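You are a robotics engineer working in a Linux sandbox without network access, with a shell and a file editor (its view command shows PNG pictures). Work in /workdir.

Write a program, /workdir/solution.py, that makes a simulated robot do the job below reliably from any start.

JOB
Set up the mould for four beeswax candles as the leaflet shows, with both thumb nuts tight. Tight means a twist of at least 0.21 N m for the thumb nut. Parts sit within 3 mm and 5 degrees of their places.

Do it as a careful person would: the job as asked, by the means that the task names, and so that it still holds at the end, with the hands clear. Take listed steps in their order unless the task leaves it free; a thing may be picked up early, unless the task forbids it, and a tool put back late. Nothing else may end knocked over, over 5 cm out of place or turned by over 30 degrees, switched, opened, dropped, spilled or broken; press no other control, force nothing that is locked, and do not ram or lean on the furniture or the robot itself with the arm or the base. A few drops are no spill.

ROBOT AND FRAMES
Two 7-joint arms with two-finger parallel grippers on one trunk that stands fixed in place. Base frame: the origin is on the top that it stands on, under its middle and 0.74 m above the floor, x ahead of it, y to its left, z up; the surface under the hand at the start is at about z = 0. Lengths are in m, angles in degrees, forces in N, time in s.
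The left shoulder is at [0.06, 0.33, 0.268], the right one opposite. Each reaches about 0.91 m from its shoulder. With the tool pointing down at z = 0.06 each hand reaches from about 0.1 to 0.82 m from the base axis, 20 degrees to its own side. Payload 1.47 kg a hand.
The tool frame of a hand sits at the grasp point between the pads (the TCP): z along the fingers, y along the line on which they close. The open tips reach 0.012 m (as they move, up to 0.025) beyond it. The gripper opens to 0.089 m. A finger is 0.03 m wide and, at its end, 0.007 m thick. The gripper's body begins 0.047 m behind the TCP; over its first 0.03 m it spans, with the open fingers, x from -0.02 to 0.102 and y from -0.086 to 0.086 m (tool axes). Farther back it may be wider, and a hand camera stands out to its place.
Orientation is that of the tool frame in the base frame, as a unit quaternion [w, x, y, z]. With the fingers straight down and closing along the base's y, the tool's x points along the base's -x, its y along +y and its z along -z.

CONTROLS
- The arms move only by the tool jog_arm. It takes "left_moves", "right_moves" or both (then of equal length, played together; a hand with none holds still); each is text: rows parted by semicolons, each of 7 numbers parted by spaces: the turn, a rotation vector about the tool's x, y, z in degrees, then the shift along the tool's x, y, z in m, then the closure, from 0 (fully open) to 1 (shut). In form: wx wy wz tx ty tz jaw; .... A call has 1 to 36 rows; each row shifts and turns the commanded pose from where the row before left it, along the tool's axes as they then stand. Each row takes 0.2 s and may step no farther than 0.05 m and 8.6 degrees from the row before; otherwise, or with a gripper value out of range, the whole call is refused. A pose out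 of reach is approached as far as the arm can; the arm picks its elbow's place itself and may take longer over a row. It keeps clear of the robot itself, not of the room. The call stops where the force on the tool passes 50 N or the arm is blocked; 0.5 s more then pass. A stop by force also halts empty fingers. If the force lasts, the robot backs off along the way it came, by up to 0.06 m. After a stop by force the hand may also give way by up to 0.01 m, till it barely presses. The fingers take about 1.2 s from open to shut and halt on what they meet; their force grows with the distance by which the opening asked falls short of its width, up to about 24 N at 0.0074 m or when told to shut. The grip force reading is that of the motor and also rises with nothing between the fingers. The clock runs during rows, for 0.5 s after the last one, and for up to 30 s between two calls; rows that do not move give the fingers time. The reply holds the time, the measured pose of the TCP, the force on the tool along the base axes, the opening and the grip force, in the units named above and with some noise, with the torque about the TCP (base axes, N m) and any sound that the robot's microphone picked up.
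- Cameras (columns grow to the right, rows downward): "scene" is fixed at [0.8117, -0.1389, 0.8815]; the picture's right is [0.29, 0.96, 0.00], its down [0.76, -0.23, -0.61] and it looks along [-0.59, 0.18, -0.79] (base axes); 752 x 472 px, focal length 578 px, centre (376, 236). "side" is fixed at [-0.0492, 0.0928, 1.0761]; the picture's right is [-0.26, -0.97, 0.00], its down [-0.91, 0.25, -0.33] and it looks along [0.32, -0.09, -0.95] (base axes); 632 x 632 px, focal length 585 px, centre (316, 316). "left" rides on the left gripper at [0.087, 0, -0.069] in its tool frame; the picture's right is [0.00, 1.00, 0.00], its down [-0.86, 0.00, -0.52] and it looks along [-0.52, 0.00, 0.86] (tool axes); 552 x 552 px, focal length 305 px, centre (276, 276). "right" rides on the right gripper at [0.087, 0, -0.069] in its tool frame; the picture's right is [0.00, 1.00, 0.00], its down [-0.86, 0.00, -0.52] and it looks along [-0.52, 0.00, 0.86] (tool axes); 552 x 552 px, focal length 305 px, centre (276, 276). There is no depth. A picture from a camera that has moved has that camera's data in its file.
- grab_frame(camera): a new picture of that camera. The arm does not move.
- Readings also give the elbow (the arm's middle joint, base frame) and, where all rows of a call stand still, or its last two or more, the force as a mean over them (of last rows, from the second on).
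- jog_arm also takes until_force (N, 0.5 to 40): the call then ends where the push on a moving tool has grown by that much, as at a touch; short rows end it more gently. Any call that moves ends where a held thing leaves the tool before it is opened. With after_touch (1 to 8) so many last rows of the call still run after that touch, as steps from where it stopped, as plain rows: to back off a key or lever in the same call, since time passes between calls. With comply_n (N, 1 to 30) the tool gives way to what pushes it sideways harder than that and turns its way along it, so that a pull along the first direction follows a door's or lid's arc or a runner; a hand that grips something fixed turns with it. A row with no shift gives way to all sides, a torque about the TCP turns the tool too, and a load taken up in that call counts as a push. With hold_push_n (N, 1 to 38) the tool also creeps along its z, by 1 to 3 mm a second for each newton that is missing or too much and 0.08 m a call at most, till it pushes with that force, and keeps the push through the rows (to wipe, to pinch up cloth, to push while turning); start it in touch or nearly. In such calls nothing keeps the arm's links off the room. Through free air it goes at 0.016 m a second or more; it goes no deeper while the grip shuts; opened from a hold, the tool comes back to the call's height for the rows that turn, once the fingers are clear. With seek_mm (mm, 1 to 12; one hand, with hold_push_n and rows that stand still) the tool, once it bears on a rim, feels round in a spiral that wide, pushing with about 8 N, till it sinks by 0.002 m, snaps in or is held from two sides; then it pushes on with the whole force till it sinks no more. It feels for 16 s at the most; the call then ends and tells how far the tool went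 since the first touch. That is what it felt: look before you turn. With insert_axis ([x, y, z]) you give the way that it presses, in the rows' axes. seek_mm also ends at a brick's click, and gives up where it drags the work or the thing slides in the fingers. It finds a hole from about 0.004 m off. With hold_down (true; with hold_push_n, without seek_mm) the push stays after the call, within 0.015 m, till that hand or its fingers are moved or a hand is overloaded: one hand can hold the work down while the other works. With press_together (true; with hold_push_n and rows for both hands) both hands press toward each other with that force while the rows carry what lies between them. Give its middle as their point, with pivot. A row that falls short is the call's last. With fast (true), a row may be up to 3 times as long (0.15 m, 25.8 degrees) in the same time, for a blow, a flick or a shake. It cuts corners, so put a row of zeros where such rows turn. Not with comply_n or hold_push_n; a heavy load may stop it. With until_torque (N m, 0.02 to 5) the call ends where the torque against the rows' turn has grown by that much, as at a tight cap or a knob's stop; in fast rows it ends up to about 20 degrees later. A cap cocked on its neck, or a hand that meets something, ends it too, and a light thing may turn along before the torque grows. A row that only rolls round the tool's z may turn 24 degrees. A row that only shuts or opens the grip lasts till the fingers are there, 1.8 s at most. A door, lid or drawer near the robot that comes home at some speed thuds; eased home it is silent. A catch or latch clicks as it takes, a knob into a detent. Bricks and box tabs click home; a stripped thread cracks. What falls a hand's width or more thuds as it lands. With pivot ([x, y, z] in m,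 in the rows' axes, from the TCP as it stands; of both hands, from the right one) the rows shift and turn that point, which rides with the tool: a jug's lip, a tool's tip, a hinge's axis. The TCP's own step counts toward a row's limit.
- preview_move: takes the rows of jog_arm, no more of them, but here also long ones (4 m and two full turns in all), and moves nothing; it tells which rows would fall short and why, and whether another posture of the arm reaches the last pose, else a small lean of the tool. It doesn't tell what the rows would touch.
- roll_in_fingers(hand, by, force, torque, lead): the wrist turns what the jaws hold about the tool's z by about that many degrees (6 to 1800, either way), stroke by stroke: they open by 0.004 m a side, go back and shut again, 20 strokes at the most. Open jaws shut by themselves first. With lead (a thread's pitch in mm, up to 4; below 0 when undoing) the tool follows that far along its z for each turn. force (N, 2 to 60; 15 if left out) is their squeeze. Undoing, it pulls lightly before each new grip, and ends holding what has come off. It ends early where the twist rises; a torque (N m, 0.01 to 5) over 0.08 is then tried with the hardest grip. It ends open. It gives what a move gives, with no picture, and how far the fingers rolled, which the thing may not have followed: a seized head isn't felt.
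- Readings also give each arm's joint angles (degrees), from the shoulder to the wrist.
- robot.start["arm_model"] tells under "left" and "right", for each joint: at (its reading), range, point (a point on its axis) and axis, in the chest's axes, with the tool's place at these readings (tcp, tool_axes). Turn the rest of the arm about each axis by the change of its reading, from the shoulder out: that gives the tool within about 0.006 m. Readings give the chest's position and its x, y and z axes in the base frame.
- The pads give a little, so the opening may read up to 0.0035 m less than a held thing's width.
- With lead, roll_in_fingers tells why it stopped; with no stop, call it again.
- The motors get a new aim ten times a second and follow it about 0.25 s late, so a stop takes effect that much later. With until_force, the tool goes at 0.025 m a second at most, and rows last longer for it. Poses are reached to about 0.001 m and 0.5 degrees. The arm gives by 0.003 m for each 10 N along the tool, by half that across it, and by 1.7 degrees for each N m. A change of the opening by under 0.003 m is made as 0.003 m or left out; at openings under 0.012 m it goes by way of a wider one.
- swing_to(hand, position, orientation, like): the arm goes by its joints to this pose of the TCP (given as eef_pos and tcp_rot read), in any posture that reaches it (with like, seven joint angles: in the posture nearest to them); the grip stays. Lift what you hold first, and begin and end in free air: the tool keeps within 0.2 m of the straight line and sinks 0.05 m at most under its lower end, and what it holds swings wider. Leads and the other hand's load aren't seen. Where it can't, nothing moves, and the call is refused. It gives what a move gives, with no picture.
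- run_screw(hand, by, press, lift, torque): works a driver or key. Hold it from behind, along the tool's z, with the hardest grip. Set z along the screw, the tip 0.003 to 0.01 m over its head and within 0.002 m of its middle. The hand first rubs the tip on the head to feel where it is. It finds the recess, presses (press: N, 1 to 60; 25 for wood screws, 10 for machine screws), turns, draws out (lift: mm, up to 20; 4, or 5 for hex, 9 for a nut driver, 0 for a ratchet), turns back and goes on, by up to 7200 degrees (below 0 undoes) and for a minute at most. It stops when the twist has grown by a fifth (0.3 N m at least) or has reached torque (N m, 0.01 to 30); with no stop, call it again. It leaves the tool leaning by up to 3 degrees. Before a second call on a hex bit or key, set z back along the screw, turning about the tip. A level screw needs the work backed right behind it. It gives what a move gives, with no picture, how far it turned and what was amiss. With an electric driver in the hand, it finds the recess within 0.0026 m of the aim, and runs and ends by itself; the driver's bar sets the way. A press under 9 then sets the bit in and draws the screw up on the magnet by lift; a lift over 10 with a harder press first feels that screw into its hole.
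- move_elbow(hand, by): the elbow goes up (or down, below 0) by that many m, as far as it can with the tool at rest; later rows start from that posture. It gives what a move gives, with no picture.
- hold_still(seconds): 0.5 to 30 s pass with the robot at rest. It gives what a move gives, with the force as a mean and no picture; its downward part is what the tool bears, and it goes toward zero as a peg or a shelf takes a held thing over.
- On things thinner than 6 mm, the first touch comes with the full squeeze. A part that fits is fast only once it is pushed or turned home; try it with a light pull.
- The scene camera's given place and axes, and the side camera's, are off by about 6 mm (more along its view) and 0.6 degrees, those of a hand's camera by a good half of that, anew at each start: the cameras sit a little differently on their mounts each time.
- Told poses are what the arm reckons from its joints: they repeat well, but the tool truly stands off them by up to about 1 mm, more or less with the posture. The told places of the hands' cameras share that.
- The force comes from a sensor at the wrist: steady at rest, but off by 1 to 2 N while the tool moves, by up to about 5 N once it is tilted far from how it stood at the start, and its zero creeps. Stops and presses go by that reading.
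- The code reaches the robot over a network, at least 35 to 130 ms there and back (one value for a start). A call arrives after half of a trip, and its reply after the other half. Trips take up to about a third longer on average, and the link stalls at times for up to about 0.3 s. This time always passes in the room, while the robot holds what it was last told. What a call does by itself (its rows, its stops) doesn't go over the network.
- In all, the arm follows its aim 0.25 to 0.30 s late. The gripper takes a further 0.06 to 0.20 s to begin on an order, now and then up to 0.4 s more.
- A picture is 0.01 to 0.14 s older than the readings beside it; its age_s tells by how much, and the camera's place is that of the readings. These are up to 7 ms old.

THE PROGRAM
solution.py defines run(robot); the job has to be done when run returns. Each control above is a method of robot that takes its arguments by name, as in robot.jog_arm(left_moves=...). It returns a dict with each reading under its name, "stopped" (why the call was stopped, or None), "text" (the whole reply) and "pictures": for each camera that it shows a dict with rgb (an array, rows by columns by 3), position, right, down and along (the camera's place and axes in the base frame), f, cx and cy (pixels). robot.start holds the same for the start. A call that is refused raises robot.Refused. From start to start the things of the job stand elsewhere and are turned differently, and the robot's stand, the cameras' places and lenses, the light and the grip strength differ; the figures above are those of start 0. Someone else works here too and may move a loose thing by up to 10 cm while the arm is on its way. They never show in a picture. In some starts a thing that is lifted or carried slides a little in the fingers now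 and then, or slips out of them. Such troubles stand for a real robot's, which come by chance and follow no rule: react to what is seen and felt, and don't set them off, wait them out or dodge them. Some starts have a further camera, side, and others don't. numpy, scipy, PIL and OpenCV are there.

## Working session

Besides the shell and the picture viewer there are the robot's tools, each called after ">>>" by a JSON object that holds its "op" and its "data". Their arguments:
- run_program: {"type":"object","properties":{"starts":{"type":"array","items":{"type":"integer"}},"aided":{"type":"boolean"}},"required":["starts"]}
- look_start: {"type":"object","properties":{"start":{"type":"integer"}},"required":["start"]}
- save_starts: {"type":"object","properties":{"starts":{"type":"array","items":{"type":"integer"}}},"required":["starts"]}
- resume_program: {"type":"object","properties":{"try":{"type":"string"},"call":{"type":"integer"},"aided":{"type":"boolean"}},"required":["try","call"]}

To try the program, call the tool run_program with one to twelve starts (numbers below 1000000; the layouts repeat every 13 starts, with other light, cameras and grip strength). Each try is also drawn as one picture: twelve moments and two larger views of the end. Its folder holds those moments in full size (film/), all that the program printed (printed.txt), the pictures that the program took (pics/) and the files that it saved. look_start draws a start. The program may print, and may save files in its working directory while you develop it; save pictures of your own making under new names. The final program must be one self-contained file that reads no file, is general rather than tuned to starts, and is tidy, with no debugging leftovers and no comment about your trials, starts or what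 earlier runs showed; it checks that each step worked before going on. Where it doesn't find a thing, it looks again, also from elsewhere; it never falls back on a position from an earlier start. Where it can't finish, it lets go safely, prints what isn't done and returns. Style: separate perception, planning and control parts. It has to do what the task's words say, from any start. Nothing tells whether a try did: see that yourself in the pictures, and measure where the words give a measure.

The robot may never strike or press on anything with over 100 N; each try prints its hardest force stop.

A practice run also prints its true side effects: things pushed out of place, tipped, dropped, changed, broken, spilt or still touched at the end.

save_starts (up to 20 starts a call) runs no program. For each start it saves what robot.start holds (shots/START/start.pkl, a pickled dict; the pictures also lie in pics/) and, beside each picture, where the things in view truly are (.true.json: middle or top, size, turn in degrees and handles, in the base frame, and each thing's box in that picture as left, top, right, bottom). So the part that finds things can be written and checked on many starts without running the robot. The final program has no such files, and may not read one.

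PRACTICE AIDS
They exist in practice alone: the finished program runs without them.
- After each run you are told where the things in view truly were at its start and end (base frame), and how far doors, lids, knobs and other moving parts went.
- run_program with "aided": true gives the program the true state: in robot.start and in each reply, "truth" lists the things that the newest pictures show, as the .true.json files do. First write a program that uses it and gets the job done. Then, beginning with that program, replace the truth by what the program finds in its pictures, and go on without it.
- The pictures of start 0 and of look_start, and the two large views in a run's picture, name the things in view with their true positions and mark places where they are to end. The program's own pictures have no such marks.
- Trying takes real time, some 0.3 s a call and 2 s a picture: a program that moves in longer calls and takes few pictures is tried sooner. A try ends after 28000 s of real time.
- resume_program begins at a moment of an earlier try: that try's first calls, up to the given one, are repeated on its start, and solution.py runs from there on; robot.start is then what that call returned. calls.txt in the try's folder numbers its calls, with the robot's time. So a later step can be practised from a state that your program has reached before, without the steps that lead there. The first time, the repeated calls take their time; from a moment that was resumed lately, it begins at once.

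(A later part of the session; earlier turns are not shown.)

```bash
cd /workdir && cat src/60_job.py | head -420
```

```text
# ======================================================================================
# Control: looking round and keeping track of the work
# ======================================================================================
# Hand yaw, height, and offsets along the tool's x and y, of the views that calibrate a camera.
FOOT_VIEWS = ((-90, 0.22, 0, 0), (-20, 0.26, 0, 0.04), (50, 0.19, 0.02, -0.02), (-135, 0.19, -0.03, 0),
              (180, 0.2, 0.04, 0.03))
LOOKOUTS = ((0.35, 0.01), (0.3, 0.25), (0.3, -0.25), (0.19, 0.01), (0.46, 0.4), (0.46, -0.4))
PART_COUNTS = {TUBE: 4, PAN: 1, NUT: 2, BAR: 1, PIN: 4}


class Bench:
    """The two arms, and what they know of the foot, the parts built onto it, the loose parts and the fixtures."""

    def __init__(self, robot):
        self.arms = {side: Arm(robot, side) for side in MIRROR}
        self.foot, self.built, self.loose, self.fixtures = None, [], [], []
        self.last_seen = np.array([0.3, 0, 0])
        self.chance = np.random.default_rng(0)

    def other(self, arm):
        return self.arms['left' if arm.side == 'right' else 'right']

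    def park(self, arm):
        arm.travel(hand_down((0.3, 0.38 * arm.mirror, 0.3), -90 * arm.mirror))

    def make_way_for(self, arm):
        other = self.other(arm)
        if other.aim[1, 3] * other.mirror < 0.27:
            self.park(other)

    def mould(self, filled=None):
        """The foot with the parts in these places, or with all that is built on it."""
        places = self.built if filled is None else filled
        return assembly([(FOOT, 0, 0), (PLUGS, 0, 0)] + [(place.part, place.x, place.z) for place in places])

    def obstacles(self, but=None):
        loose = [(thing.part, thing.pose) for thing in self.loose if thing is not but]
        return loose + self.fixtures + [(self.mould(), self.foot), (STUD_PAIR, self.foot)]

    def views_from(self, arm, poses):
        """Pictures from these poses of the empty hand; one that is out of reach is left out."""
        self.make_way_for(arm)
        arm.rise()
        if arm.jaw:
            arm.open_to(FULL_OPENING)
        views = []
        for pose in poses:
            try:
                arm.travel(pose)
                views.append(arm.look())
            except OutOfReach as reason:
                trace('NO VIEW', pose, reason)  #DEV
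                if not views and pose is poses[-1]:
                    raise
        return views

    def views_over(self, arm, spot, height, yaws):
        return self.views_from(arm, [hand_down((*spot[:2], height), yaw * arm.mirror) for yaw in yaws])

    def views_round(self, spot, height):
        """Pictures from three sides, taken as near to the spot as the nearer hand swings freely."""
        arm = self.arms['left' if spot[1] >= 0 else 'right']
        over = arm.kinematics.swing_point(shift(np.clip(spot[0], 0.19, 0.4), np.clip(spot[1], -0.45, 0.45), height))
        outward = arm.kinematics.bearing(over) + 180
        return self.views_from(arm, [hand_down(over[:3, 3], outward + yaw) for yaw in (-90, 0, 90)])

    def take_stock(self):
        """Calibrates both hands' cameras, and finds the foot, the racked parts and the leaflet."""
        views, things = [], []
        for side in ('left', 'right'):
            arm = self.arms[side]
            self.park(self.other(arm))
            views += self._sight_foot(arm)
            rack = (0.29, 0.28 * arm.mirror)
            views += self.views_over(arm, rack, 0.3, (180, -90))
            things += find_things(RACKED, views[-2:], rack, (0.2, 0.24))
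        self.loose = []
        for thing in sorted(things, key=lambda thing: -thing.certainty):
            if thing.certainty >= 1 and self.missing(thing.part) and self._is_news(thing):
                self.loose.append(thing)
        self.fixtures = [(HOLDERS[thing.part], thing.pose) for thing in self.loose if thing.part in HOLDERS]
        leaflet = find_leaflet(views)
        if leaflet is not None:
            self.fixtures.append((LEAFLET_STAND, leaflet))
        trace('stock', leaflet, *[f'{t.part.name[-4:]}{(t.pose[:2, 3] / MM).round().astype(int)}{t.certainty:.1f}' for t in self.loose])  #DEV

    def _sight_foot(self, arm):
        """Finds the bare foot and calibrates the hand's camera on its plugs; returns the views."""
        for x, y, yaw in ((0.24, 0, -90), (0.26, 0, 180), (0.33, 0.05, -135), (0.3, -0.03, -90)):
            foot = find_bare_foot(self.views_over(arm, (x, y * arm.mirror), 0.26, [yaw]), (0.27, 0), (0.2, 0.22))
            if foot is None:
                continue
            views = self.views_from(arm, [
                hand_down((*foot[:2, 3], height), yaw * arm.mirror) @ shift(ahead, aside * arm.mirror)
                for yaw, height, ahead, aside in FOOT_VIEWS])
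            foot = calibrate(arm.camera, foot, views)
            trace('foot', arm.side, foot, [round(agreement(PLUGS, foot, [view]), 2) for view in views])  #DEV
            if min(agreement(PLUGS, foot, [view]) for view in views) > 0.6:
                self.foot = foot
                return views
            arm.camera.mount = CAMERA_MOUNT
        raise Setback('the mould foot was not found')

    def sight_mould(self, views, doubtful=()):
        """Finds where the mould stands now. Any one of the doubtful places may be other than it is thought to be."""
        variants = [self.built] + [set(self.built) ^ {place} for place in doubtful]
        foot = find_mould([self.mould(filled) for filled in variants], self.foot, views)
        if foot is None:
            raise Setback('the mould is not where it was')
        self.foot = foot

    def review(self, arm, places):
        """Looks where the mould stands now, and which of these places are filled."""
        views = self.views_over(arm, carried(self.foot, 0.03 * Y), 0.24, (180, -90))
        self.sight_mould(views, places)
        filled = [place for place in places if is_seated(place, self.foot, views)]
        self.built = [place for place in self.built if place not in places] + filled

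    def look_for(self, part, everywhere):
        """Looks for parts of this kind that are not accounted for, first round where one was seen last."""
        last, examined = self.last_seen[:2], []
        if self.missing(part) and self.last_seen[2] < 0.05:
            self._look_closer(part, self.last_seen)
        spots = [np.clip(last, (0.24, -0.4), (0.4, 0.4))]
        for spot in spots + everywhere * sorted(LOOKOUTS, key=lambda spot: np.linalg.norm(spot - last)):
            if self.missing(part):
                self._search(part, spot + self.chance.uniform(-0.015, 0.015, 2), examined)

    def missing(self, part):
        """How many parts of this kind are not accounted for."""
        return max(0, PART_COUNTS[part] - sum(known.part is part for known in self.built + self.loose))

    def _known(self, part):
        return ([thing.pose for thing in self.loose if thing.part is part]
                + [place.pose(self.foot) for place in self.built if place.part is part])

    def _is_news(self, thing):
        """Whether the thing is neither a known part nor inside anything else."""
        core = np.vstack([thing.middle, carried(thing.pose, thing.part.patches) if thing.part is TUBE else thing.middle])
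        return (all(np.linalg.norm(carried(pose, thing.part.middle) - thing.middle) > 0.015 for pose in self._known(thing.part))
                and nearest(core, self.obstacles()) > 0.002 and thing.middle[2] > 0.001)

    def _unknown(self, part, views, spot, span):
        """Whatever looks like such a part within a span of the spot, leaving out the known ones."""
        for pose in self._known(part):
            views = [view.without(part, pose) for view in views]
        return find_things(ASTRAY[part], views, spot, (span, span))

    def _check_neighbours(self, thing, views):
        """Finds anew the known parts beside the thing that it may have pushed aside."""
        for other in list(self.loose):
            held_fast = other.rest.racked and other.part in HOLDERS
            if (not held_fast and nearest(thing.middle[None], [(other.part, other.pose)]) < 0.05
                    and Thing(other.rest, other.pose, views, 0.003).certainty < 0.8):
                self.loose.remove(other)
                found = self._unknown(other.part, views, other.middle, 0.1)
                self.loose += [seen for seen in found[:1] if seen.certainty >= 1]
                trace('PUSHED', describe(other), *[describe(seen) for seen in found[:1]])  #DEV

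    def _strays(self, part, spot, height, span):
        """All that may be an unknown part of this kind within a span of the spot, as seen from that height."""
        views = self.views_round(spot, height)
        things = [thing for thing in self._unknown(part, views, spot, span) if thing.certainty > 0.65]
        for thing in things[:2]:
            self._check_neighbours(thing, views)
        trace('search' if span > 0.1 else 'closer', part.name, spot, *[describe(thing) + '?' * (not self._is_news(thing)) for thing in things[:2]])  #DEV
        return [thing for thing in things if self._is_news(thing)]

    def _search(self, part, spot, examined):
        """Looks round the spot, then closer at whatever may be such a part and has not been examined yet."""
        for guess in self._strays(part, spot, 0.27, 0.2)[:self.missing(part) + 1]:
            fresh = all(np.linalg.norm(guess.middle - middle) > 0.01 for middle in examined)
            if self.missing(part) and fresh and self._is_news(guess):
                examined.append(guess.middle)
                self._look_closer(part, guess.middle)

    def _look_closer(self, part, middle):
        """Looks at a spot from close by, and takes note of the part if it proves to be there."""
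        things = self._strays(part, middle, max(0.19, middle[2] + 0.12), 0.065)
        self.loose += [thing for thing in things[:1] if thing.certainty >= 1]


# ======================================================================================
# Control: taking parts and seating them
# ======================================================================================
ENTRY_FORCE = {TUBE: 5, PAN: 2, NUT: 3, BAR: 2, PIN: 3}
SEAT_FORCE = 4
# How far over its guide a part is looked at. A pin's point has to show well apart from its hole.
LOOKING_GAP = {TUBE: 0.011, PAN: 0.011, NUT: 0.011, BAR: 0.011, PIN: 0.03}
# Where a part is offered till it goes in: mm along and across the foot from its place, and degrees of yaw.
OFFERS = ((0, 0, 0), (0, 0, 0), (0, 1, 0), (0, -1, 0), (1, 0, 0), (-1, 0, 0), (0, 0, 0.4), (0, 0, -0.4))


class Fitter:
    """Takes loose parts and puts them onto the mould."""

    def __init__(self, bench):
        self.bench, self.failed_grasps, self.last_push = bench, [], np.zeros(3)

    def holder(self):
        return next((arm for arm in self.bench.arms.values() if arm.grasp), None)

    def install(self, place):
        """Fills the place. A part that is not upright is first set the right way up."""
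        lead = self.bench.last_seen
        for _ in range(12):
            arm = self.holder()
            if arm is None:
                grasp = self._choose(place.part)
                (self._topple if grasp.attitude == ON_EDGE else self._take)(self.bench.arms[grasp.side], grasp)
            elif not arm.grasp.can_seat:
                self.set_down(arm)
            else:
                self._seat(arm, place)
                self.bench.last_seen = lead
                return
        raise Setback(f'the {place.part.name} could not be turned upright')

    def _choose(self, part):
        """A grasp on a loose part of this kind: strays first, then the racked ones from the outside in."""
        bench = self.bench
        arms = {side: arm.kinematics for side, arm in bench.arms.items()}

        def order(thing):
            return thing.rest.racked, -min(arm.radius(thing.pose) for arm in arms.values())

        for attempt in range(5):
            bench.look_for(part, everywhere=attempt > 1)
            for thing in sorted((thing for thing in bench.loose if thing.part is part), key=order):
                grasp = plan_grasp(thing, arms, bench.obstacles(but=thing), self.failed_grasps)
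                trace('plan', describe(thing), grasp and (grasp.side, grasp.grip.width, grasp.grip.tips, grasp.grip.along, round(grasp.yaw), grasp.lean, grasp.offset, grasp.rights))  #DEV
                if grasp:
                    return grasp
            self.failed_grasps, bench.loose = [], [thing for thing in bench.loose if thing.part is not part]
        raise Unfinished(f'no {part.name} was found where the fingers can take it')

    def _reach_for(self, arm, grasp):
        """Brings the open fingers round the part; returns the grasp on the part as it is seen from there."""
        bench, thing = self.bench, grasp.thing
        bench.make_way_for(arm)
        self.failed_grasps.append(grasp.hand)
        arm.rise()
        arm.open_to(grasp.grip.opening)
        arm.travel(raised(grasp.hand, 0.04))
        bench.loose = [other for other in bench.loose if np.linalg.norm(other.middle - thing.middle) > 0.001]
        bench.last_seen = thing.middle
        views = [arm.look()]
        grasp = self._sight(grasp, views)
        arm.move(raised(grasp.hand, 0.03))
        if arm.feel(grasp.hand, 5, 0.005):
            short = arm.aim[2, 3] - grasp.hand[2, 3]
            arm.move(raised(arm.aim, 0.001))
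            if short > 0.005:
                if short < BOARD_TOP + 0.001 and not thing.rest.racked:
                    self._push(arm, grasp)
                raise Setback(f'the fingers met something beside the {thing.part.name}')
        return self._sight(grasp, views + [arm.look()])

    def _push(self, arm, grasp):
        """Pushes the part between the open fingers aside, which frees it from a board's edge or tips it over."""
        self.last_push = plan_push(grasp, self.bench.obstacles(), self.last_push)
        arm.feel(shift(*self.last_push) @ arm.aim, 7, 0.003)
        trace('pushed', self.last_push, arm.pose)  #DEV
        arm.rise()

    def _topple(self, arm, grasp):
        """Tips the bar from its edge onto its face."""
        grasp = self._reach_for(arm, grasp)
        arm.move(raised(grasp.hand, 0.001))
        self._push(arm, grasp)

    def _take(self, arm, grasp):
        """Picks a part up."""
        grasp = self._reach_for(arm, grasp)
        hand, thing = arm.pose, grasp.thing
        arm.shut()
        trace('took', thing.part.name, arm.side, arm.pose, round(arm.opening / MM, 1), arm._reading('grip_force'))  #DEV
        if not -min(0.004, 0.8 * grasp.grip.width) < arm.opening - grasp.grip.width < 0.004:
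            raise Setback(f'the fingers missed the {thing.part.name}')
        arm.grasp, arm.held = grasp, inverse(hand) @ thing.pose
        if grasp.can_seat:
            arm.held = between_pads(thing.part, arm.held, grasp.pads)
        if not thing.rest.racked:
            way = plan_way_out(arm.aim, carried(thing.pose, thing.part.skin()), self.bench.obstacles())
            trace('way out', way[1][:3, 3] - arm.aim[:3, 3])  #DEV
            arm.move(*way, step=0.01)
        arm.rise()
        self.failed_grasps = []

    @staticmethod
    def _sight(grasp, views):
        """The grasp on the part as the hand's own camera shows it."""
        rest = grasp.thing.rest
        seen = Thing(rest, grasp.thing.pose, views, 0.006, 5)
        trace('see', inverse(grasp.thing.pose) @ seen.pose, round(seen.edges, 2), round(seen.hue, 2), round(agreement(rest.looks, seen.pose, views[-1:]), 2))  #DEV
        if agreement(rest.looks, seen.pose, views[-1:]) < 0.8 * rest.edges:
            raise Setback(f'the {rest.part.name} is no longer where it was')
        return grasp.on(seen)

    def set_down(self, arm):
        """Rests the held part on the free table and lets go of it."""
        bench, grasp = self.bench, arm.grasp
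        hand = plan_setting_down(grasp, arm.held, bench.foot, bench.obstacles())
        bench.make_way_for(arm)
        arm.travel(raised(hand, 0.035))
        touched = arm.feel(raised(hand, -0.012), 3, 0.005)
        trace('set down', touched, inverse(hand) @ arm.pose, arm.pose)  #DEV
        arm.move(raised(arm.aim, 0.0005))
        arm.open_to(min(grasp.grip.width + 0.014, FULL_OPENING))
        arm.rise()
        bench.last_seen = carried(hand @ arm.held, grasp.part.middle)

    def _check_hold(self, arm, view):
        grasp = arm.grasp
        held, score = find_in_hand(grasp.part, arm.held, grasp.pads, view)
        trace('hold', inverse(arm.held) @ held, round(score, 2))  #DEV
        if score < 0.55:
            self.set_down(arm)
            raise Setback(f'the {grasp.part.name} has shifted too far in the fingers')
        arm.held = held

    def _seating_hand(self, arm, place, offer=OFFERS[0]):
        yaw = heading(self.bench.foot)
        if arm.grasp.attitude == LYING:
            yaw += 150
        else:
            yaw += -90 if place.part is NUT else 0 if arm.side == 'left' else 180
        seat = place.pose(self.bench.foot) @ shift(*np.array(offer[:2]) * MM) @ turn(Z, offer[2])
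        return plan_seating(place.part, arm.held, seat, yaw)

    def _hover(self, arm, place):
        """Checks the hold and the mould from over the free table, then brings the part over its place."""
        bench = self.bench
        bench.make_way_for(arm)
        aside = bench.foot[:3, 1] * (0.06 if place.part is NUT else 0.11)
        over = raised(arm.above_all(self._seating_hand(arm, place)), 0.005)
        arm.travel(arm.kinematics.swing_point(shift(*aside) @ over))
        view = arm.look()
        self._check_hold(arm, view)
        bench.sight_mould([view.without(place.part, view.hand @ arm.held)])
        arm.travel(raised(self._seating_hand(arm, place), place.entry - place.z + LOOKING_GAP[place.part]))

    def _check_part(self, arm, place):
        """Checks the hold, and what guides the part too where that leaves enough of it in sight."""
        bench, view = self.bench, arm.look()
        self._check_hold(arm, view.without(PIN_HOLE, place.pose(bench.foot)) if place.part is PIN else view)
        if place.part is not TUBE:
            guide = assembly([(BAR, 0, NUT_TOP)]) if place.part is PIN else bench.mould()
            foot, score = fit_level(guide, bench.foot, [view.without(place.part, view.hand @ arm.held)], 0.002)
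            trace('mould', inverse(bench.foot) @ foot, round(score, 2))  #DEV
            bench.foot = foot if score > 0.6 else bench.foot

    def _line_up(self, arm, place, offer):
        """Brings the part square over its place, just short of what guides it; returns the hand's pose for the seat."""
        drop = place.entry - place.z
        for _ in range(3):
            self._check_part(arm, place)
            hand = self._seating_hand(arm, place, offer)
            if level_distance(hand, arm.aim) < 0.002 and np.linalg.norm(rotation_from(hand, arm.aim)) < 1:
                break
            arm.move(raised(hand, drop + LOOKING_GAP[place.part]), step=0.01, settle=True)
        arm.move(raised(hand, drop + 0.007), step=0.01)
        arm.allow_for_lag()
        arm.move(raised(hand, drop + 0.003))
        trace('lined up', inverse(hand @ arm.held) @ arm.pose @ arm.held)  #DEV
        return hand

    def _enter(self, arm, place, offer):
        """Offers the part to what guides it; returns the hand's pose for the seat if it went in."""
        hand, drop = self._line_up(arm, place, offer), place.entry - place.z
        blocked = arm.feel(raised(hand, drop - 0.006), ENTRY_FORCE[place.part], 0.002)
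        trace('entry', blocked, inverse(hand @ arm.held) @ arm.pose @ arm.held @ shift(z=-drop))  #DEV
        if blocked and place.part is NUT:
            arm.seek_hole(6, 0.003)
            hand = at_height(arm.aim, hand[2, 3])
        if arm.aim[2, 3] < hand[2, 3] + drop - 0.004:
            return hand
        if place.part is PIN:
            arm.held = held_at_height(arm.pose, arm.held, arm.camera, place.entry)
        return None

    def _lower(self, arm, place, hand):
        """Lowers the part that has entered; returns whether it came down to its seat, or near enough to slide home."""
        for _ in range(3):
            touched = arm.feel(raised(hand, -0.003), SEAT_FORCE, 0.005)
            short = (arm.pose @ arm.held)[2, 3] - place.z
            trace('down', touched, round(short / MM, 1), arm._reading('contact_force'))  #DEV
            if short < (0.008 if place.part in (NUT, PIN) else 0.002):
                return True
        return place.part is PIN and short < 0.018

    def _seat(self, arm, place):
        """Brings the held part to its place, lets go of it there and looks whether it sits."""
        self._hover(arm, place)
        for offer in OFFERS:
            hand = self._enter(arm, place, offer)
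            if hand is not None and self._lower(arm, place, hand):
                break
            arm.move(raised(arm.aim, place.entry + LOOKING_GAP[place.part] - (arm.aim @ arm.held)[2, 3]), step=0.02, settle=True)
        else:
            raise Setback(f'the {place.part.name} did not go in')
        arm.open_to(arm.grasp.grip.width + (0.008 if place.part is NUT else 0.014))
        arm.move(raised(arm.aim, 0.06), settle=True)
        if not is_seated(place, self.bench.foot, [arm.look()]):
            raise Setback(f'the {place.part.name} is not seen at its place', arm.aim[:3, 3])
        self.bench.built.append(place)


# ======================================================================================
# Control: screwing the thumb nuts down
# ======================================================================================
# The job's measure of tight is 0.21 N m. The pads ride over a nut's corners not far above it.
WANTED_TWIST, LEAST_TWIST = 0.27, 0.225
NUT_WIDTH, NUT_OPENING = 0.027, 0.034
# A nut bears on the pan outside the tubes, so it would lever the far end up before the other nut holds that down.
FIRST_NUT_GAP = 0.0007
```

```bash
cd /workdir && sed -n 420,620p src/60_job.py
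```

```text
class Tightener:
    """Turns the thumb nuts with the left hand, whose finger tips pass just over the pan's end walls."""

    def __init__(self, bench):
        self.bench, self.arm = bench, bench.arms['left']

    def _over(self, nut, tips, opening):
        """The hand's pose on the nut's axis, closing along the foot, with its finger tips at that height."""
        foot = self.bench.foot
        return hand_down(carried(foot, (nut.x, 0, tips + finger_reach(opening))), heading(foot) + 90)

    def _go_to(self, nut):
        self.bench.make_way_for(self.arm)
        self.arm.rise()
        self.arm.open_to(NUT_OPENING)
        self.arm.travel(self._over(nut, STUD_TOP + 0.01, NUT_OPENING))

    def _touch_down(self, nut, opening, highest, lowest):
        """The height at which fingers that far apart meet something beside the stud."""
        arm = self.arm
        arm.move(self._over(nut, STUD_TOP, opening), step=0.02)
        arm.open_to(opening)
        if not arm.feel(self._over(nut, highest + 0.003, opening), 8, 0.005):
            if arm.feel(self._over(nut, lowest - 0.003, opening), 2, 0.002):
                height = arm.pose[2, 3] - finger_reach(arm.opening)
                arm.move(self._over(nut, max(height + 0.008, 0.121), opening), step=0.01)
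                return height
        raise Setback('the pan or a thumb nut was not felt where it should be')

    def _feel_wall(self, nut):
        """The height of the pan's end wall beside the nut."""
        return self._touch_down(nut, NUT_OPENING - 0.001, END_WALL_TOP + 0.003, END_WALL_TOP)

    def _grip(self, nut, wall):
        """Shuts the fingers on the nut; returns the hand's pose."""
        start = self._over(nut, wall + 0.0026, NUT_WIDTH)
        self.arm.move(start, step=0.01)
        self.arm.shut()
        if abs(self.arm.opening - NUT_WIDTH) > 0.004:
            raise Setback('the fingers missed a thumb nut')
        return start

    def _return_to(self, start):
        """Lets go of the nut and turns the hand back, clear of the pan's side walls."""
        turned = wrapped(hand_yaw(start) - hand_yaw(self.arm.aim) - 90) + 90
        self.arm.open_to(NUT_OPENING)
        self.arm.move(raised(start, 0.01) @ turn(Z, turned))
        self.arm.roll(-turned)

    def run_down(self, nut, gap):
        """Screws the nut down till it is about that gap short of the pan."""
        self._go_to(nut)
        wall, top = self._feel_wall(nut), 0.123
        for _ in range(6):
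            top = self._touch_down(nut, 0.016, min(top, 0.123), NUT_TOP)
            degrees = min((top - wall - gap - NUT_TOP + END_WALL_TOP) / NUT_PITCH * 360, 1620)
            trace('nut', round(wall / MM, 2), round(top / MM, 2), round(degrees))  #DEV
            nut.z = top - NUT_TOP + PAN_TOP
            if degrees < 150:
                return
            self.arm.open_to(NUT_OPENING)
            strokes = int(degrees / 180 + 0.999)
            for _ in range(strokes):
                start = self._grip(nut, wall)
                resisted = self.arm.roll(degrees / strokes, until_torque=0.15)
                self._return_to(start)
                if resisted:
                    break
        raise Setback('a thumb nut does not run down its thread')

    def tighten(self, nut, step):
        """Turns the nut on till it resists with the wanted twist, or with the most that the pads can give."""
        self._go_to(nut)
        zero = self.arm.resting_twist()
        for _ in range(6):
            wall = self._feel_wall(nut)
            start, twists, turned, firm = self._grip(nut, wall), [0.0], 0, False
            while turned < 165 and not firm:
                step = 3.5 if twists[-1] > 0.1 else step
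                self.arm.roll(step)
                turned += step
                twists.append(self.arm.twist - zero)
                steady = np.convolve(twists, (0.5, 0.5), 'valid')
                firm = steady[-1] > WANTED_TWIST or steady.max() > max(LEAST_TWIST, steady[-1] + 0.08)
            trace('tighten', round(wall / MM, 1), firm, turned, round(zero, 3), ' '.join(f'{100 * twist:.0f}' for twist in twists))  #DEV
            self._return_to(start)
            if firm:
                nut.z = PAN_TOP
                return
        raise Setback('a thumb nut does not get tight')


# ======================================================================================
# The job
# ======================================================================================
TRIES = 14


class Job:
    def __init__(self, robot):
        self.bench = Bench(robot)
        self.fitter, self.tightener = Fitter(self.bench), Tightener(self.bench)
        self.tubes = [Place(TUBE, x, FOOT_TOP, PLUG_TOP) for x in CELLS]
        self.pan = [Place(PAN, 0, TUBE_TOP, STUD_TOP)]
        self.nuts = [Place(NUT, x, THREAD_START, STUD_TOP) for x in STUDS]
        self.bar = [Place(BAR, 0, NUT_TOP, STUD_TOP)]
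        self.pins = [Place(PIN, x, BAR_TOP - PIN_SHAFT, BAR_TOP) for x in CELLS[::-1]]
        self.steps = [('find the parts', self.find_parts),
                      ('stand the tubes on the plugs', lambda: self.fill(self.tubes)),
                      ('lay the pouring pan on', lambda: self.fill(self.pan)),
                      ('put the thumb nuts on', lambda: self.fill(self.nuts)),
                      ('tighten the thumb nuts', self.screw_down),
                      ('lay the wick bar on', lambda: self.fill(self.bar)),
                      ('hang the wick pins in', lambda: self.fill(self.pins)),
                      ('check the mould', self.check)]

    def persist(self, step, after_setback=None):
        """Does the step, trying again after each setback."""
        for count in range(TRIES):
            try:
                if count and after_setback:
                    after_setback()
                return step()
            except Setback as setback:
                print(f'Setback: {setback}.')
                trace('SETBACK', setback)  #DEV
                reason = setback
                if setback.lost_at is not None:
                    self.bench.last_seen = setback.lost_at
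        raise Unfinished(reason)

    def find_parts(self):
        for arm in self.bench.arms.values():
            self.persist(arm.flip_wrist)
        self.persist(self.bench.take_stock)

    def review(self, places):
        if not self.fitter.holder():
            bench = self.bench
            bench.review(min(bench.arms.values(), key=lambda arm: abs(arm.aim[1, 3])), places)

    def fill(self, places):
        def empty():
            return [place for place in places if place not in self.bench.built]

        def fill_next():
            checkpoint(self)  #DEV
            for place in empty()[:1]:
                self.fitter.install(place)

        for _ in range(2 * len(places) + 2):
            if not empty():
                return
            self.persist(fill_next, lambda: self.review(places))
        raise Unfinished(f'the {places[0].part.name} does not stay at its place')

    def screw_down(self):
        def look_again():
            self.bench.review(self.tightener.arm, [])

        checkpoint(self)  #DEV
        self.persist(look_again)
        for nut, gap in zip(self.nuts[::-1], (FIRST_NUT_GAP, 0)):
            self.persist(lambda: self.tightener.run_down(nut, gap), look_again)
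        checkpoint(self)  #DEV
        for step in (15, 3.5):
            for nut in self.nuts[::-1]:
                self.persist(lambda: self.tightener.tighten(nut, step), look_again)

    def check(self):
        self.persist(lambda: self.review(self.pins))
        self.fill(self.pins)

    def clear_hands(self):
        """Sets down whatever is still held and takes both hands away from the work."""
        for arm in self.bench.arms.values():
            try:
                if arm.grasp:
                    self.persist(lambda: arm.grasp and self.fitter.set_down(arm))
                self.persist(lambda: self.bench.park(arm))
            except Unfinished as reason:
                print(f'The {arm.side} hand could not be taken clear: {reason}.')

    def do(self):
        try:
            while self.steps:
                self.steps[0][1]()
                self.steps.pop(0)
            print('The mould is set up.')
        except Exception as reason:
            trace('ENDED', __import__('traceback').format_exc())  #DEV
            print(f'Stopped: {reason}. Not done: {", ".join(name for name, _ in self.steps)}.')
        self.clear_hands()


def run(robot):
    Job(robot).do()
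```

```bash
cd /workdir && cat src/30_vision.py src/35_find.py
```

```text
# ======================================================================================
# Perception: pictures, and the fitting of shapes to their edges
# ======================================================================================
CAMERA_AXES = unit(np.array([[0, 1, 0], [-0.856, 0, -0.517], [-0.517, 0, 0.856]])).T
CAMERA_MOUNT = pose_of((0.0867, 0, -0.069), CAMERA_AXES)
GRIPPER_BODY_ROW = 475
REMAP_ROWS = 30000
RED = np.array([0.7, -0.7, 0], np.float32)


def sample(image, pixels):
    """Bilinear samples at an array of (column, row) pairs that has two leading axes."""
    batches = np.array_split(np.asarray(pixels, np.float32), len(pixels) // REMAP_ROWS + 1)
    return np.concatenate([cv2.remap(image, batch[..., 0], batch[..., 1], cv2.INTER_LINEAR) for batch in batches])


def edge_field(image, faint):
    """Edge directions as (cos, sin) of the doubled normal angle; long at clear edges."""
    image = cv2.GaussianBlur(image, (0, 0), 0.8)
    gx, gy = (cv2.Sobel(image, cv2.CV_32F, *order) / 8 for order in ((1, 0), (0, 1)))
    xx, yy, xy = (gx * gx).sum(2), (gy * gy).sum(2), (gx * gy).sum(2)
    nearby = cv2.GaussianBlur(xx + yy, (0, 0), 2.0)
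    return np.dstack([xx - yy, 2 * xy]) / (0.5 * (xx + yy) + 0.5 * nearby + faint ** 2)[..., None]


class View:
    """A picture of a hand's camera, with the hand's pose and the pixels that its fingers leave free."""

    def __init__(self, picture, tcp, opening, camera):
        left, _, right = np.linalg.svd(np.column_stack([picture[k] for k in ('right', 'down', 'along')]))
        self.hand = pose_of(tcp, left @ right @ CAMERA_AXES.T)
        self.camera = camera
        self.focal = float(picture['f'])
        self.centre = np.array([picture['cx'], picture['cy']], np.float32) - 0.5
        self.image = picture['rgb'].astype(np.float32)
        self.tones = np.log(self.image + 12)
        self.free = self._free_pixels(opening)
        self.field = edge_field(self.tones, 0.03) * self.free[..., None]

    def _free_pixels(self, opening):
        free = np.zeros(self.image.shape[:2], np.uint8)
        free[3:GRIPPER_BODY_ROW, 3:-3] = 1
        inner, tip = opening / 2 - 0.0003, finger_reach(opening) + 0.001
        pad = [(0.015, inner, tip), (0.015, inner + 0.008, tip), (0.015, inner + 0.014, tip - 0.012),
               (0.015, inner, tip - 0.05), (0.015, inner + 0.017, tip - 0.05)]
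        link = [(0.016, inner + 0.002, tip - 0.036), (0.016, inner + 0.021, tip - 0.03),
                (0.02, 0.009, -0.047), (0.02, inner / 2 + 0.05, -0.047)]
        for corners in (pad, link):
            for side in (-1, 1):
                points = np.vstack([np.array(corners) * (x, side, 1) for x in (-1, 1)])
                pixels = self.pixels(carried(inverse(self.camera.mount), points))
                cv2.fillConvexPoly(free, cv2.convexHull(np.rint(pixels).astype(np.int32)), 0)
        return free.astype(np.float32)

    @property
    def eye(self):
        return self.hand @ self.camera.mount

    def moved(self, change):
        """The same picture, as if the hand had stood elsewhere by that change."""
        return self._changed(hand=change @ self.hand)

    def without(self, shape, pose):
        """The same picture, leaving out what a shape at that pose hides."""
        covered = np.zeros_like(self.free)
        for piece in [shape] + shape.windows:
            hull = cv2.convexHull(np.rint(self.project(carried(pose, piece.corners()))).astype(np.int32))
            cv2.fillConvexPoly(covered, hull, int(piece is shape))
        covered = cv2.dilate(covered, np.ones((7, 7)))
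        return self._changed(free=self.free * (1 - covered), field=self.field * (1 - covered)[..., None])

    def blurred(self, pixels):
        return self._changed(field=cv2.GaussianBlur(self.field, (0, 0), pixels)) if pixels else self

    def _changed(self, **fields):
        view = object.__new__(View)
        view.__dict__.update(self.__dict__, **fields)
        return view

    def pixels(self, camera_points):
        return camera_points[..., :2] / np.maximum(camera_points[..., 2:], 0.005) * self.focal + self.centre

    def project(self, points):
        return self.pixels(carried(inverse(self.eye), points))

    def shows(self, pixels):
        return sample(self.free, pixels[None])[0] > 0.99

    def outline(self, shape, pose):
        """The shape's visible edge points in its own frame, their pixels and outward normals."""
        relative = inverse(self.eye) @ pose
        points, tangents, outward = shape.edges(inverse(relative)[:3, 3])
        pixels, ahead, outside = (self.pixels(carried(relative, points + 1e-4 * step))
                                  for step in (0, tangents, outward))
        normals = unit((ahead - pixels)[:, ::-1] * (1, -1))
        normals *= np.where((normals * (outside - pixels)).sum(1) < 0, -1, 1)[:, None]
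        return points, pixels, normals

    def support(self, camera_points, normals):
        """For each row of points, the sum of the edges' strengths across the normals there."""
        found, (nx, ny) = sample(self.field, self.pixels(camera_points)), normals.T
        return found[..., 0] @ (nx * nx - ny * ny) + found[..., 1] @ (2 * nx * ny)

    def nearest_edges(self, pixels, normals, reach, tint=None):
        """Where the picture's edges cross the normals, and which of them were found."""
        steps = np.arange(-reach - 2, reach + 2.01, 0.25)
        lines = pixels[:, None] + steps[:, None] * normals[:, None]
        across = normals[:, None, ::-1] * (0.8, -0.8)
        profiles = sum(sample(self.image, lines + k * across) for k in (-1, 0, 1)) / 3
        slopes = 4 * gaussian_filter1d(profiles, 2.5, axis=1, order=1, mode='nearest')
        slopes = np.linalg.norm(slopes, axis=2) if tint is None else np.maximum(-slopes @ tint, 0)
        peaks = (slopes == maximum_filter(slopes, (1, 3))) & (np.abs(steps) <= reach)
        best = np.clip((peaks * slopes * np.exp(-0.6 * (steps / reach) ** 2)).argmax(1), 1, len(steps) - 2)
        rows = np.arange(len(pixels))
        before, peak, after = (slopes[rows, best + k] for k in (-1, 0, 1))
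        offsets = steps[best] + np.clip((before - after) / np.minimum(before - 2 * peak + after, -1e-6), -2, 2) / 8
        edges = pixels + offsets[:, None] * normals
        return edges, peaks[rows, best] & (peak > 2.5) & self.shows(edges)


class Camera:
    """Where a hand's camera sits in the tool frame."""

    def __init__(self):
        self.mount = CAMERA_MOUNT


def agreement(shape, pose, views, trials=None, blur=0):
    """How well the pictures' edges bear out the shape at each trial pose near the given one."""
    poses = pose[None] if trials is None else trials
    total, count = np.zeros(len(poses)), 0
    for view in views:
        points, pixels, normals = view.outline(shape, pose)
        shown = np.flatnonzero(view.shows(pixels)) if len(points) else []
        if len(shown) < 8:
            continue
        if trials is not None:
            shown = shown[np.linspace(0, len(shown) - 1, min(len(shown), 160)).astype(int)]
        relative = (inverse(view.eye) @ poses).astype(np.float32)
        placed = points[shown].astype(np.float32) @ relative[:, :3, :3].transpose(0, 2, 1) + relative[:, None, :3, 3]
        total += view.blurred(blur).support(placed, normals[shown])
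        count += len(shown)
    scores = total / max(count, 1)
    return scores[0] if trials is None else scores


def search(shape, pose, views, spans, about=None):
    """The pose within the spans (three shifts, three turns) that agrees best with the pictures."""
    about = pose[:3, 3] if about is None else about
    spans, random = np.array(spans, float), np.random.default_rng(0)
    stages = [(1.5, 0.12), (0.8, 0.05), (0, 0.02), (0, 0)]
    if np.count_nonzero(spans) > 3:
        stages = [(3, 0.3), (2.5, 0.2), (2, 0.15), (1.2, 0.08)] + stages[1:]
    steps = random.uniform(-1, 1, (4000, 6)) * spans
    steps[:500] *= np.linspace(0, 0.5, 500)[:, None]
    middle = pose
    for blur, spread in stages:
        trials = nudges(steps, about) @ pose
        order = np.argsort(-agreement(shape, middle, views, trials, blur))[:40]
        best, middle = steps[order], trials[order[0]]
        steps = np.clip(np.repeat(best, 30, 0) + random.normal(size=(1200, 6)) * spans * spread, -spans, spans)
        steps[:40] = best
    return middle


def match_edges(shape, placed, leeway, views, reaches, tint=None):
    """Robust least squares on the edges; placed(x, view) is the shape's pose in the camera's frame."""
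    leeway = np.array(leeway, float)
    x = np.zeros(len(leeway))
    for reach in reaches:
        matches = []
        for view in views:
            points, pixels, normals = view.outline(shape, view.eye @ placed(x * leeway, view))
            if len(points):
                edges, found = view.nearest_edges(pixels, normals, reach, tint)
                matches.append((view, points[found], edges[found], normals[found]))

        def misses(x):
            return np.concatenate([[]] + [
                ((view.pixels(carried(placed(x * leeway, view), points)) - edges) * normals).sum(1)
                for view, points, edges, normals in matches])

        slopes = np.column_stack([(misses(x + 1e-3 * step) - misses(x)) / 1e-3 for step in np.eye(len(x))])
        for _ in range(5):
            errors = misses(x)
            weighted = slopes.T / (1 + (errors / (0.2 * reach)) ** 2)
            x = x - np.linalg.solve(weighted @ slopes + np.eye(len(x)), weighted @ errors + x)
    return x * leeway


def refine(shape, pose, views, leeway, about=None, reaches=(2.5, 1.5, 1.5), tint=None):
    """The pose, moved to fit the edges; the leeway (three shifts, three turns) is its doubt."""
    about = pose[:3, 3] if about is None else about
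    step = match_edges(shape, lambda x, view: inverse(view.eye) @ nudges(x, about)[0] @ pose,
                       leeway, views, reaches, tint)
    return nudges(step, about)[0] @ pose


def calibrate(camera, foot, views):
    """Corrects the camera's mount from views of the plugs from all sides; returns the foot's pose."""
    def placed(x, view):
        return inverse(view.eye @ nudges(x[6:], np.zeros(3))[0]) @ foot @ nudges(x[:6], np.zeros(3))[0]

    leeway = [0.02, 0.02, 0.0002, 0, 0, 5] + [0.005] * 3 + [1] * 3
    x = match_edges(PLUGS, placed, leeway, views, (14, 10, 6, 3, 2, 2), RED)
    camera.mount = camera.mount @ nudges(x[6:], np.zeros(3))[0]
    return foot @ nudges(x[:6], np.zeros(3))[0]


# ======================================================================================
# Perception: finding the parts
# ======================================================================================
MAP_PIXEL = 1.25 * MM


def likeness(tones, hue):
    misses = (tones[..., 0] - tones[..., 1] - hue[0]) ** 2 + (tones[..., 1] - tones[..., 2] - hue[1]) ** 2
    return np.exp(-(misses / 0.24 ** 2) ** 1.5)


def hue_shown(shape, pose, views):
    """The share of the shape's patches that have its hue in the pictures."""
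    if shape.hue is None:
        return 1.0
    shares = []
    for view in views:
        pixels = view.project(carried(pose, shape.patches))
        shares.extend(likeness(sample(view.tones, pixels[None])[0], shape.hue)[view.shows(pixels)])
    return np.mean(shares) if shares else 0.0


def level_map(views, corner, size, level, hue):
    """Edges and likeness to a hue on a level plane, as all the pictures show it together."""
    grid = np.stack(np.meshgrid(np.arange(size[0]), np.arange(size[1]), [0]), -1)[:, :, 0] * MAP_PIXEL
    total, count = np.zeros((size[1], size[0], 3), np.float32), 0
    for view in views:
        pixels = view.project(grid + (*corner, level))
        tones, shown = sample(view.tones, pixels), cv2.erode(sample(view.free, pixels), np.ones((5, 5)))
        tinted = likeness(tones, hue) if hue else 0 * shown
        total += np.dstack([edge_field(tones, 0.03), tinted]) * shown[..., None]
        count += shown
    return cv2.GaussianBlur(total / np.maximum(count, min(len(views), 1.3))[..., None], (0, 0), 0.8)


def level_template(shape, pose, level):
    points, tangents, _ = shape.edges(carried(inverse(pose), 5 * Z))
    points, tangents = carried(pose, points), tangents @ pose[:3, :3].T
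    flat = (np.abs(points[:, 2] - level) < 0.005) & (np.abs(tangents[:, 2]) < 0.5)
    points, (tx, ty, _) = points[flat], tangents[flat].T
    half = int(np.linalg.norm(points[:, :2], axis=1).max() / MAP_PIXEL) + 3
    template = np.zeros((2 * half + 1, 2 * half + 1, 3), np.float32)
    columns, rows = (np.rint(points[:, :2] / MAP_PIXEL).astype(int) + half).T
    np.add.at(template, (rows, columns), np.column_stack([ty * ty - tx * tx, -2 * tx * ty, 0 * tx]) / len(tx))
    if shape.hue:
        columns, rows = (np.rint(carried(pose, shape.patches)[:, :2] / MAP_PIXEL).astype(int) + half).T
        np.add.at(template, (rows, columns, 2), 0.5 / len(rows))
    return template


def candidates(shape, rest, level, yaws, views, middle, span, count):
    """Likely poses of a shape that rests in the given way, within a span of the middle."""
    size = np.rint(2 * np.array(span) / MAP_PIXEL).astype(int)
    corner = np.array(middle[:2]) - span
    templates = [level_template(shape, turn(Z, yaw) @ rest, level) for yaw in yaws]
    margin = len(templates[0]) // 2
    plane = level_map(views, corner - margin * MAP_PIXEL, size + 2 * margin, level, shape.hue)
    scores = np.array([cv2.matchTemplate(plane, template, cv2.TM_CCORR) for template in templates])
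    best = scores.max(0)
    rows, columns = np.nonzero(best == maximum_filter(best, 13))
    order = np.argsort(-best[rows, columns])[:count]
    return [shift(*(corner + MAP_PIXEL * np.array([column, row]))) @ turn(Z, yaws[scores[:, row, column].argmax()]) @ rest
            for row, column in zip(rows[order], columns[order])]


def tinted_spots(hue, views, axes, blur):
    """The points of a grid that show a hue in the pictures, and how clearly each does."""
    grid = np.stack(np.meshgrid(*axes), -1).reshape(len(axes[1]), -1, 3)
    total = count = 0
    for view in views:
        pixels = view.project(grid)
        total += sample(cv2.GaussianBlur(likeness(view.tones, hue), (0, 0), blur) * view.free, pixels)
        count += sample(view.free, pixels)
    shares = total / np.maximum(count, 2)
    return grid[shares > 0.5], shares[shares > 0.5]


def sweep(shape, pose, views, offsets):
    """How well the pictures' edges bear out the shape when it is shifted by each of the offsets."""
    total = np.zeros(len(offsets))
    for view in views:
        points, _, normals = view.outline(shape, pose)
        few = np.linspace(0, len(points) - 1, 40).astype(int)
        placed = np.float32(carried(inverse(view.eye) @ pose, points[few])) + np.float32(offsets @ view.eye[:3, :3])[:, None]
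        total += view.support(placed, normals[few])
    return total


class Thing:
    """A loose part, fitted to the pictures within a span and a tilt of a first guess."""

    def __init__(self, rest, pose, views, span, tilt=0.0):
        self.rest, self.part = rest, rest.part
        about, free = carried(pose, self.part.patches.mean(0)), not rest.racked
        spans = [span, span, span * free, tilt * free, tilt * free, max(rest.yaw_doubt, 0.4 * tilt * free)]
        leeway = [0.002, 0.002, 0.002 * free, 2 * free, 2 * free, min(rest.yaw_doubt, 3)]
        self.pose = refine(rest.looks, search(rest.looks, pose, views, spans, about), views, leeway, about)
        self.edges, self.hue = (np.mean(sorted(score(rest.looks, self.pose, [view]) for view in views)[-2:])
                                for score in (agreement, hue_shown))

    @property
    def certainty(self):
        """1 or more where the pictures prove the part."""
        return self.edges / self.rest.edges * min(1, self.hue / self.rest.hue) ** 2

    @property
    def middle(self):
        return carried(self.pose, self.part.middle)


class Level:
    """A part that rests level, or within a tilt, at one of these heights, and shows best so far above that.

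    The scores for its edges and its hue prove it.
    """

    def __init__(self, part, heights, above, yaw_step=180, edges=0.6, hue=0.6, racked=True, looks=None, tilt=8):
        self.part, self.heights, self.above, self.yaws = part, heights, above, np.arange(0, 180, yaw_step)
        self.edges, self.hue, self.racked, self.tilt = edges, hue, racked, tilt
        self.looks, self.yaw_doubt = looks or part, 1.5 * (yaw_step < 180)

    def things(self, views, middle, span):
        return [Thing(self, pose, views, 0.002 if self.racked else 0.007, self.tilt)
                for height in self.heights
                for pose in candidates(self.looks, shift(z=height), height + self.above, self.yaws,
                                       views, middle, span, 1 if self.yaw_doubt else 6)]


class Tumbled:
    """A round part that may stand, lie or lean in any way, with its patches below a height.

    It is looked for on a grid, at tilts a step apart, and in pictures blurred by so many pixels.
    """
    racked = False

    def __init__(self, part, height, grid, step, most_tilt, blur, edges, hue):
        self.part, self.height, self.grid, self.blur, self.edges, self.hue = part, height, grid, blur, edges, hue
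        self.looks, self.yaw_doubt = GREY_TUBE if part is TUBE else part, 0.6 * step
        self.turns = [turn(Z, yaw) @ turn(Y, tilt) @ shift(*-part.patches.mean(0))
                      for tilt in range(0, most_tilt + 1, step)
                      for yaw in np.linspace(0, 360, round(360 * np.sin(np.radians(tilt)) / step) or 1, endpoint=False)]

    def _guesses(self, views, middle, span):
        """The best place for each tilt in each tile of the area; the likeliest first."""
        axes = [np.arange(-reach, reach, self.grid) + centre for centre, reach in zip(middle, span)]
        spots, shares = tinted_spots(self.looks.hue, views, axes + [np.arange(0.005, self.height, self.grid)], self.blur)
        views, tiles = [view.blurred(self.blur) for view in views], (spots[:, :2] - middle[:2] + span) // 0.135 @ (1, 100)
        guesses = []
        for turned in self.turns:
            above_table = spots[:, 2] + carried(turned, self.part.corners())[:, 2].min() > -0.004
            for tile in np.unique(tiles[above_table]):
                some = above_table & (tiles == tile)
                centre = spots[some].mean(0)
                scores = sweep(self.looks, shift(*centre) @ turned, views, spots[some] - centre) * (1 + shares[some])
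                guesses.append((scores.max(), spots[some][scores.argmax()], turned))
        return sorted(guesses, key=lambda guess: -guess[0])

    def things(self, views, middle, span):
        kept = []
        for _, spot, turned in self._guesses(views, middle, span):
            if all(np.linalg.norm(spot - other) > 0.012 or turned[:3, 2] @ axis < 0.85 for other, axis, _ in kept):
                kept.append((spot, turned[:3, 2], shift(*spot) @ turned))
            if len(kept) == 16:
                break
        things = distinct(Thing(self, pose, views, 1.2 * self.grid, self.yaw_doubt) for _, _, pose in kept)
        return [self._settled(thing, views) for thing in things[:3]]

    def _settled(self, thing, views):
        """The thing with a nut's collar on the side where it shows, and level unless it clearly leans."""
        if self.part is NUT:
            thing = Thing(self, with_collar_shown(thing.pose, views), views, 0.002, 4)
        axis = thing.pose[:3, 2]
        lean = wrapped(angle_between(Z, axis), 90)
        if self.part is PIN or not 2 < abs(lean) < 20:
            return thing
        level = Thing(self, turn(unit(np.cross(axis, Z)), lean, thing.middle) @ thing.pose, views, 0.003)
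        return level if level.edges > thing.edges - 0.08 else thing


def with_collar_shown(pose, views):
    """A nut's pose, turned over if the pictures show its collar on the other side of its disc."""
    def collar(pose):
        facing = [view for view in views if carried(inverse(pose), view.eye[:3, 3])[2] < 0]
        return agreement(NUT_COLLAR, pose, facing) if facing else 0.18

    pose = refine(NUT_DISC, pose, views, [0.002] * 3 + [5] * 3, carried(pose, NUT_DISC.middle))
    trace('collar', round(collar(pose), 2), round(collar(pose @ turn(Y, 180, NUT_DISC.middle)), 2))  #DEV
    return max(pose, pose @ turn(Y, 180, NUT_DISC.middle), key=collar)


def distinct(things):
    """The most certain of the things at each spot, the most certain first."""
    kept = []
    for thing in sorted(things, key=lambda thing: -thing.certainty):
        if not any(other.part is thing.part and np.linalg.norm(other.middle - thing.middle) < 0.02 for other in kept):
            kept.append(thing)
    return kept


RACKED = (Level(TUBE, [BOARD_TOP], 0.080), Level(PIN, [BOARD_TOP], 0.112, edges=0.38, hue=0.4, looks=PIN_HEAD),
          Level(PAN, [RAIL_TOP], 0.004, 1.5, edges=0.7), Level(BAR, [RAIL_TOP], 0.010, 1, edges=0.85),
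          Level(NUT, [BOARD_TOP], 0.014))
ASTRAY = {TUBE: [Tumbled(TUBE, 0.07, 0.005, 15, 90, 3, edges=0.72, hue=0.3),
                 Level(TUBE, [BOARD_TOP], 0.080, edges=0.8, racked=False)],
          NUT: [Tumbled(NUT, 0.135, 0.0025, 18, 180, 1.3, edges=0.57, hue=0.6)],
          PIN: [Tumbled(PIN, 0.15, 0.003, 6, 108, 2, edges=0.56, hue=0.4), RACKED[1]],
          PAN: [Level(PAN, (0, 0.01, 0.02, 0.1), 0.004, 1.5, hue=0.5, racked=False)],
          BAR: [Level(BAR, (0, 0.01, 0.02, 0.112), 0.010, 1, edges=0.8, racked=False),
                Level(BAR, (0, 0.008, 0.016, 0.112), 0.018, 1, edges=0.93, racked=False, looks=BAR_ON_EDGE, tilt=3)]}


def find_things(rests, views, middle, span):
    """Loose parts that rest in these ways within a span of the middle; the most certain first."""
    return distinct(thing for rest in rests for thing in rest.things(views, np.array(middle), span))


def find_bare_foot(views, middle, span):
    """The bare foot, with its x axis towards the robot's right, or None."""
    for pose in candidates(PLUGS, np.eye(4), 0.022, np.arange(-180, 0, 2), views, middle, span, 3):
        if min(hue_shown(PLUGS, pose, views), hue_shown(FOOT, pose, views)) > 0.4:
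            return pose
    return None


def find_leaflet(views):
    """The leaflet that leans in front of the robot, or None."""
    pose, = candidates(LEAFLET, turn(X, 54), 0, np.arange(-120, -60, 1.0), views, (0.5, 0), (0.12, 0.3), 1)
    return pose if hue_shown(LEAFLET, pose, views) > 0.5 else None


def best_fit(fits):
    """The best of some (pose, score) pairs."""
    return max(fits, key=lambda fit: fit[1])


def fit_level(shape, pose, views, span):
    """A level shape's pose within a span of the given one, and how well the pictures bear it out."""
    pose = search(shape, pose, views, [span, span, 0, 0, 0, span / 0.002]) if span else pose
    pose = refine(shape, pose, views, [0.001, 0.001, 0, 0, 0, 0.5])
    return pose, agreement(shape, pose, views)


def find_mould(shapes, foot, views):
    """The foot's pose, from the best fit of the shapes that the mould may have, or None. It may have been pushed away."""
    pose, score = best_fit(fit_level(shape, foot, views, 0.003) for shape in shapes)
    if score < 0.65:
        yaws = heading(foot) + np.arange(-44, 45, 2)
        guesses = candidates(FOOT, np.eye(4), FOOT_TOP, yaws, views, foot[:2, 3], (0.12, 0.12), 5)
        pose, score = best_fit([(pose, score)] + [fit_level(shape, guess, views, 0.008)
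                                                  for guess in guesses for shape in shapes])
    trace('mould', inverse(foot) @ pose, round(score, 2))  #DEV
    return pose if score > 0.55 else None


def is_seated(place, foot, views):
    """Whether the pictures show the part at its place."""
    looks, seat = PIN_HEAD if place.part is PIN else place.part, place.pose(foot)
    poses = [refine(looks, guess, views, [0.001, 0.001, 0.002, 0, 0, 0.5])
             for guess in (seat, search(looks, seat, views, [0.0015, 0.0015, 0, 0, 0, 0.7]))]
    seen, edges = best_fit((pose, agreement(looks, pose, views) - (distance(pose, seat) > 0.003)) for pose in poses)
    hue = hue_shown(looks, seen, views)
    trace('seated', place.part.name, inverse(seat) @ seen, round(edges, 2), round(hue, 2))  #DEV
    return edges > 0.3 and hue > 0.3 if place.part is PIN else edges > 0.65


def between_pads(part, held, pads):
    """The pose that shutting the flat pads gives a part: square to them and midway between them."""
    side = Y * np.sign(held[1, 1]) if part in (PAN, BAR) else Y
    up = unit(held[:3, 2] * (1, 0, 1))
    about = carried(inverse(held), pads) * ((1, 0, 1) if part in (PAN, BAR) else Z)
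    pose = pose_of(rotation=np.column_stack([np.cross(side, up), side, up]))
    return shift(*(carried(held, about) * (1, 0, 1) - carried(pose, about))) @ pose


def find_in_hand(part, held, pads, view):
    """The held part's pose in the tool frame, and how well the picture bears it out.

    One picture hardly tells how far off a pin is, so that may only have slid along itself and turned in the pads.
    """
    views, about, still = [view.moved(inverse(view.hand @ held))], carried(inverse(held), pads), np.eye(4)
    spans, leeway = [0.012, 0, 0.012, 0, 15, 0], [0.002, 0.0005, 0.002, 0.5, 2, 0.5]
    if part is PIN:
        spans, leeway = [0, 0.001, 0.008, 1, 12, 0], [0, 0.0005, 0.002, 0.5, 2, 0]
    guesses, fits = [(still, 0.05), (search(part, still, views, spans, about), 0)], []
    if part in (PAN, BAR):
        guesses += [(search(part, pose, views, [0.003, 0.002, 0.003, 0, 2, 0.7], about), 0) for pose, _ in guesses]
    for pose, favour in guesses:
        pose = refine(part, pose, views, leeway, about)
        if part is PIN:
            pose = refine(part, leaned_to_point(pose, views), views, leeway, about, (1.5, 1.5))
        fits.append((held @ pose, agreement(part, pose, views) + favour))
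    return best_fit(fits)


def leaned_to_point(pose, views):
    """The pin's pose, turned about its head till its point lies where the pictures show it."""
    steps = np.array([[0, aside, 0, 0, lean, 0] for lean in np.arange(-8, 8.01, 0.1) for aside in (-0.0004, 0, 0.0004)])
    trials = nudges(steps, carried(pose, PIN_HEAD.middle)) @ pose
    return trials[np.argmax(agreement(PIN_POINT, pose, views, trials) - 0.01 * np.abs(steps[:, 4]))]


def held_at_height(hand, held, camera, height):
    """The held pin's pose, moved along the camera's line of sight till its point is at the height that was felt."""
    sight = carried(held, PIN_HEAD.middle) - camera.mount[:3, 3]
    return shift(*sight * (height - (hand @ held)[2, 3]) / (hand[2, :3] @ sight)) @ held
```

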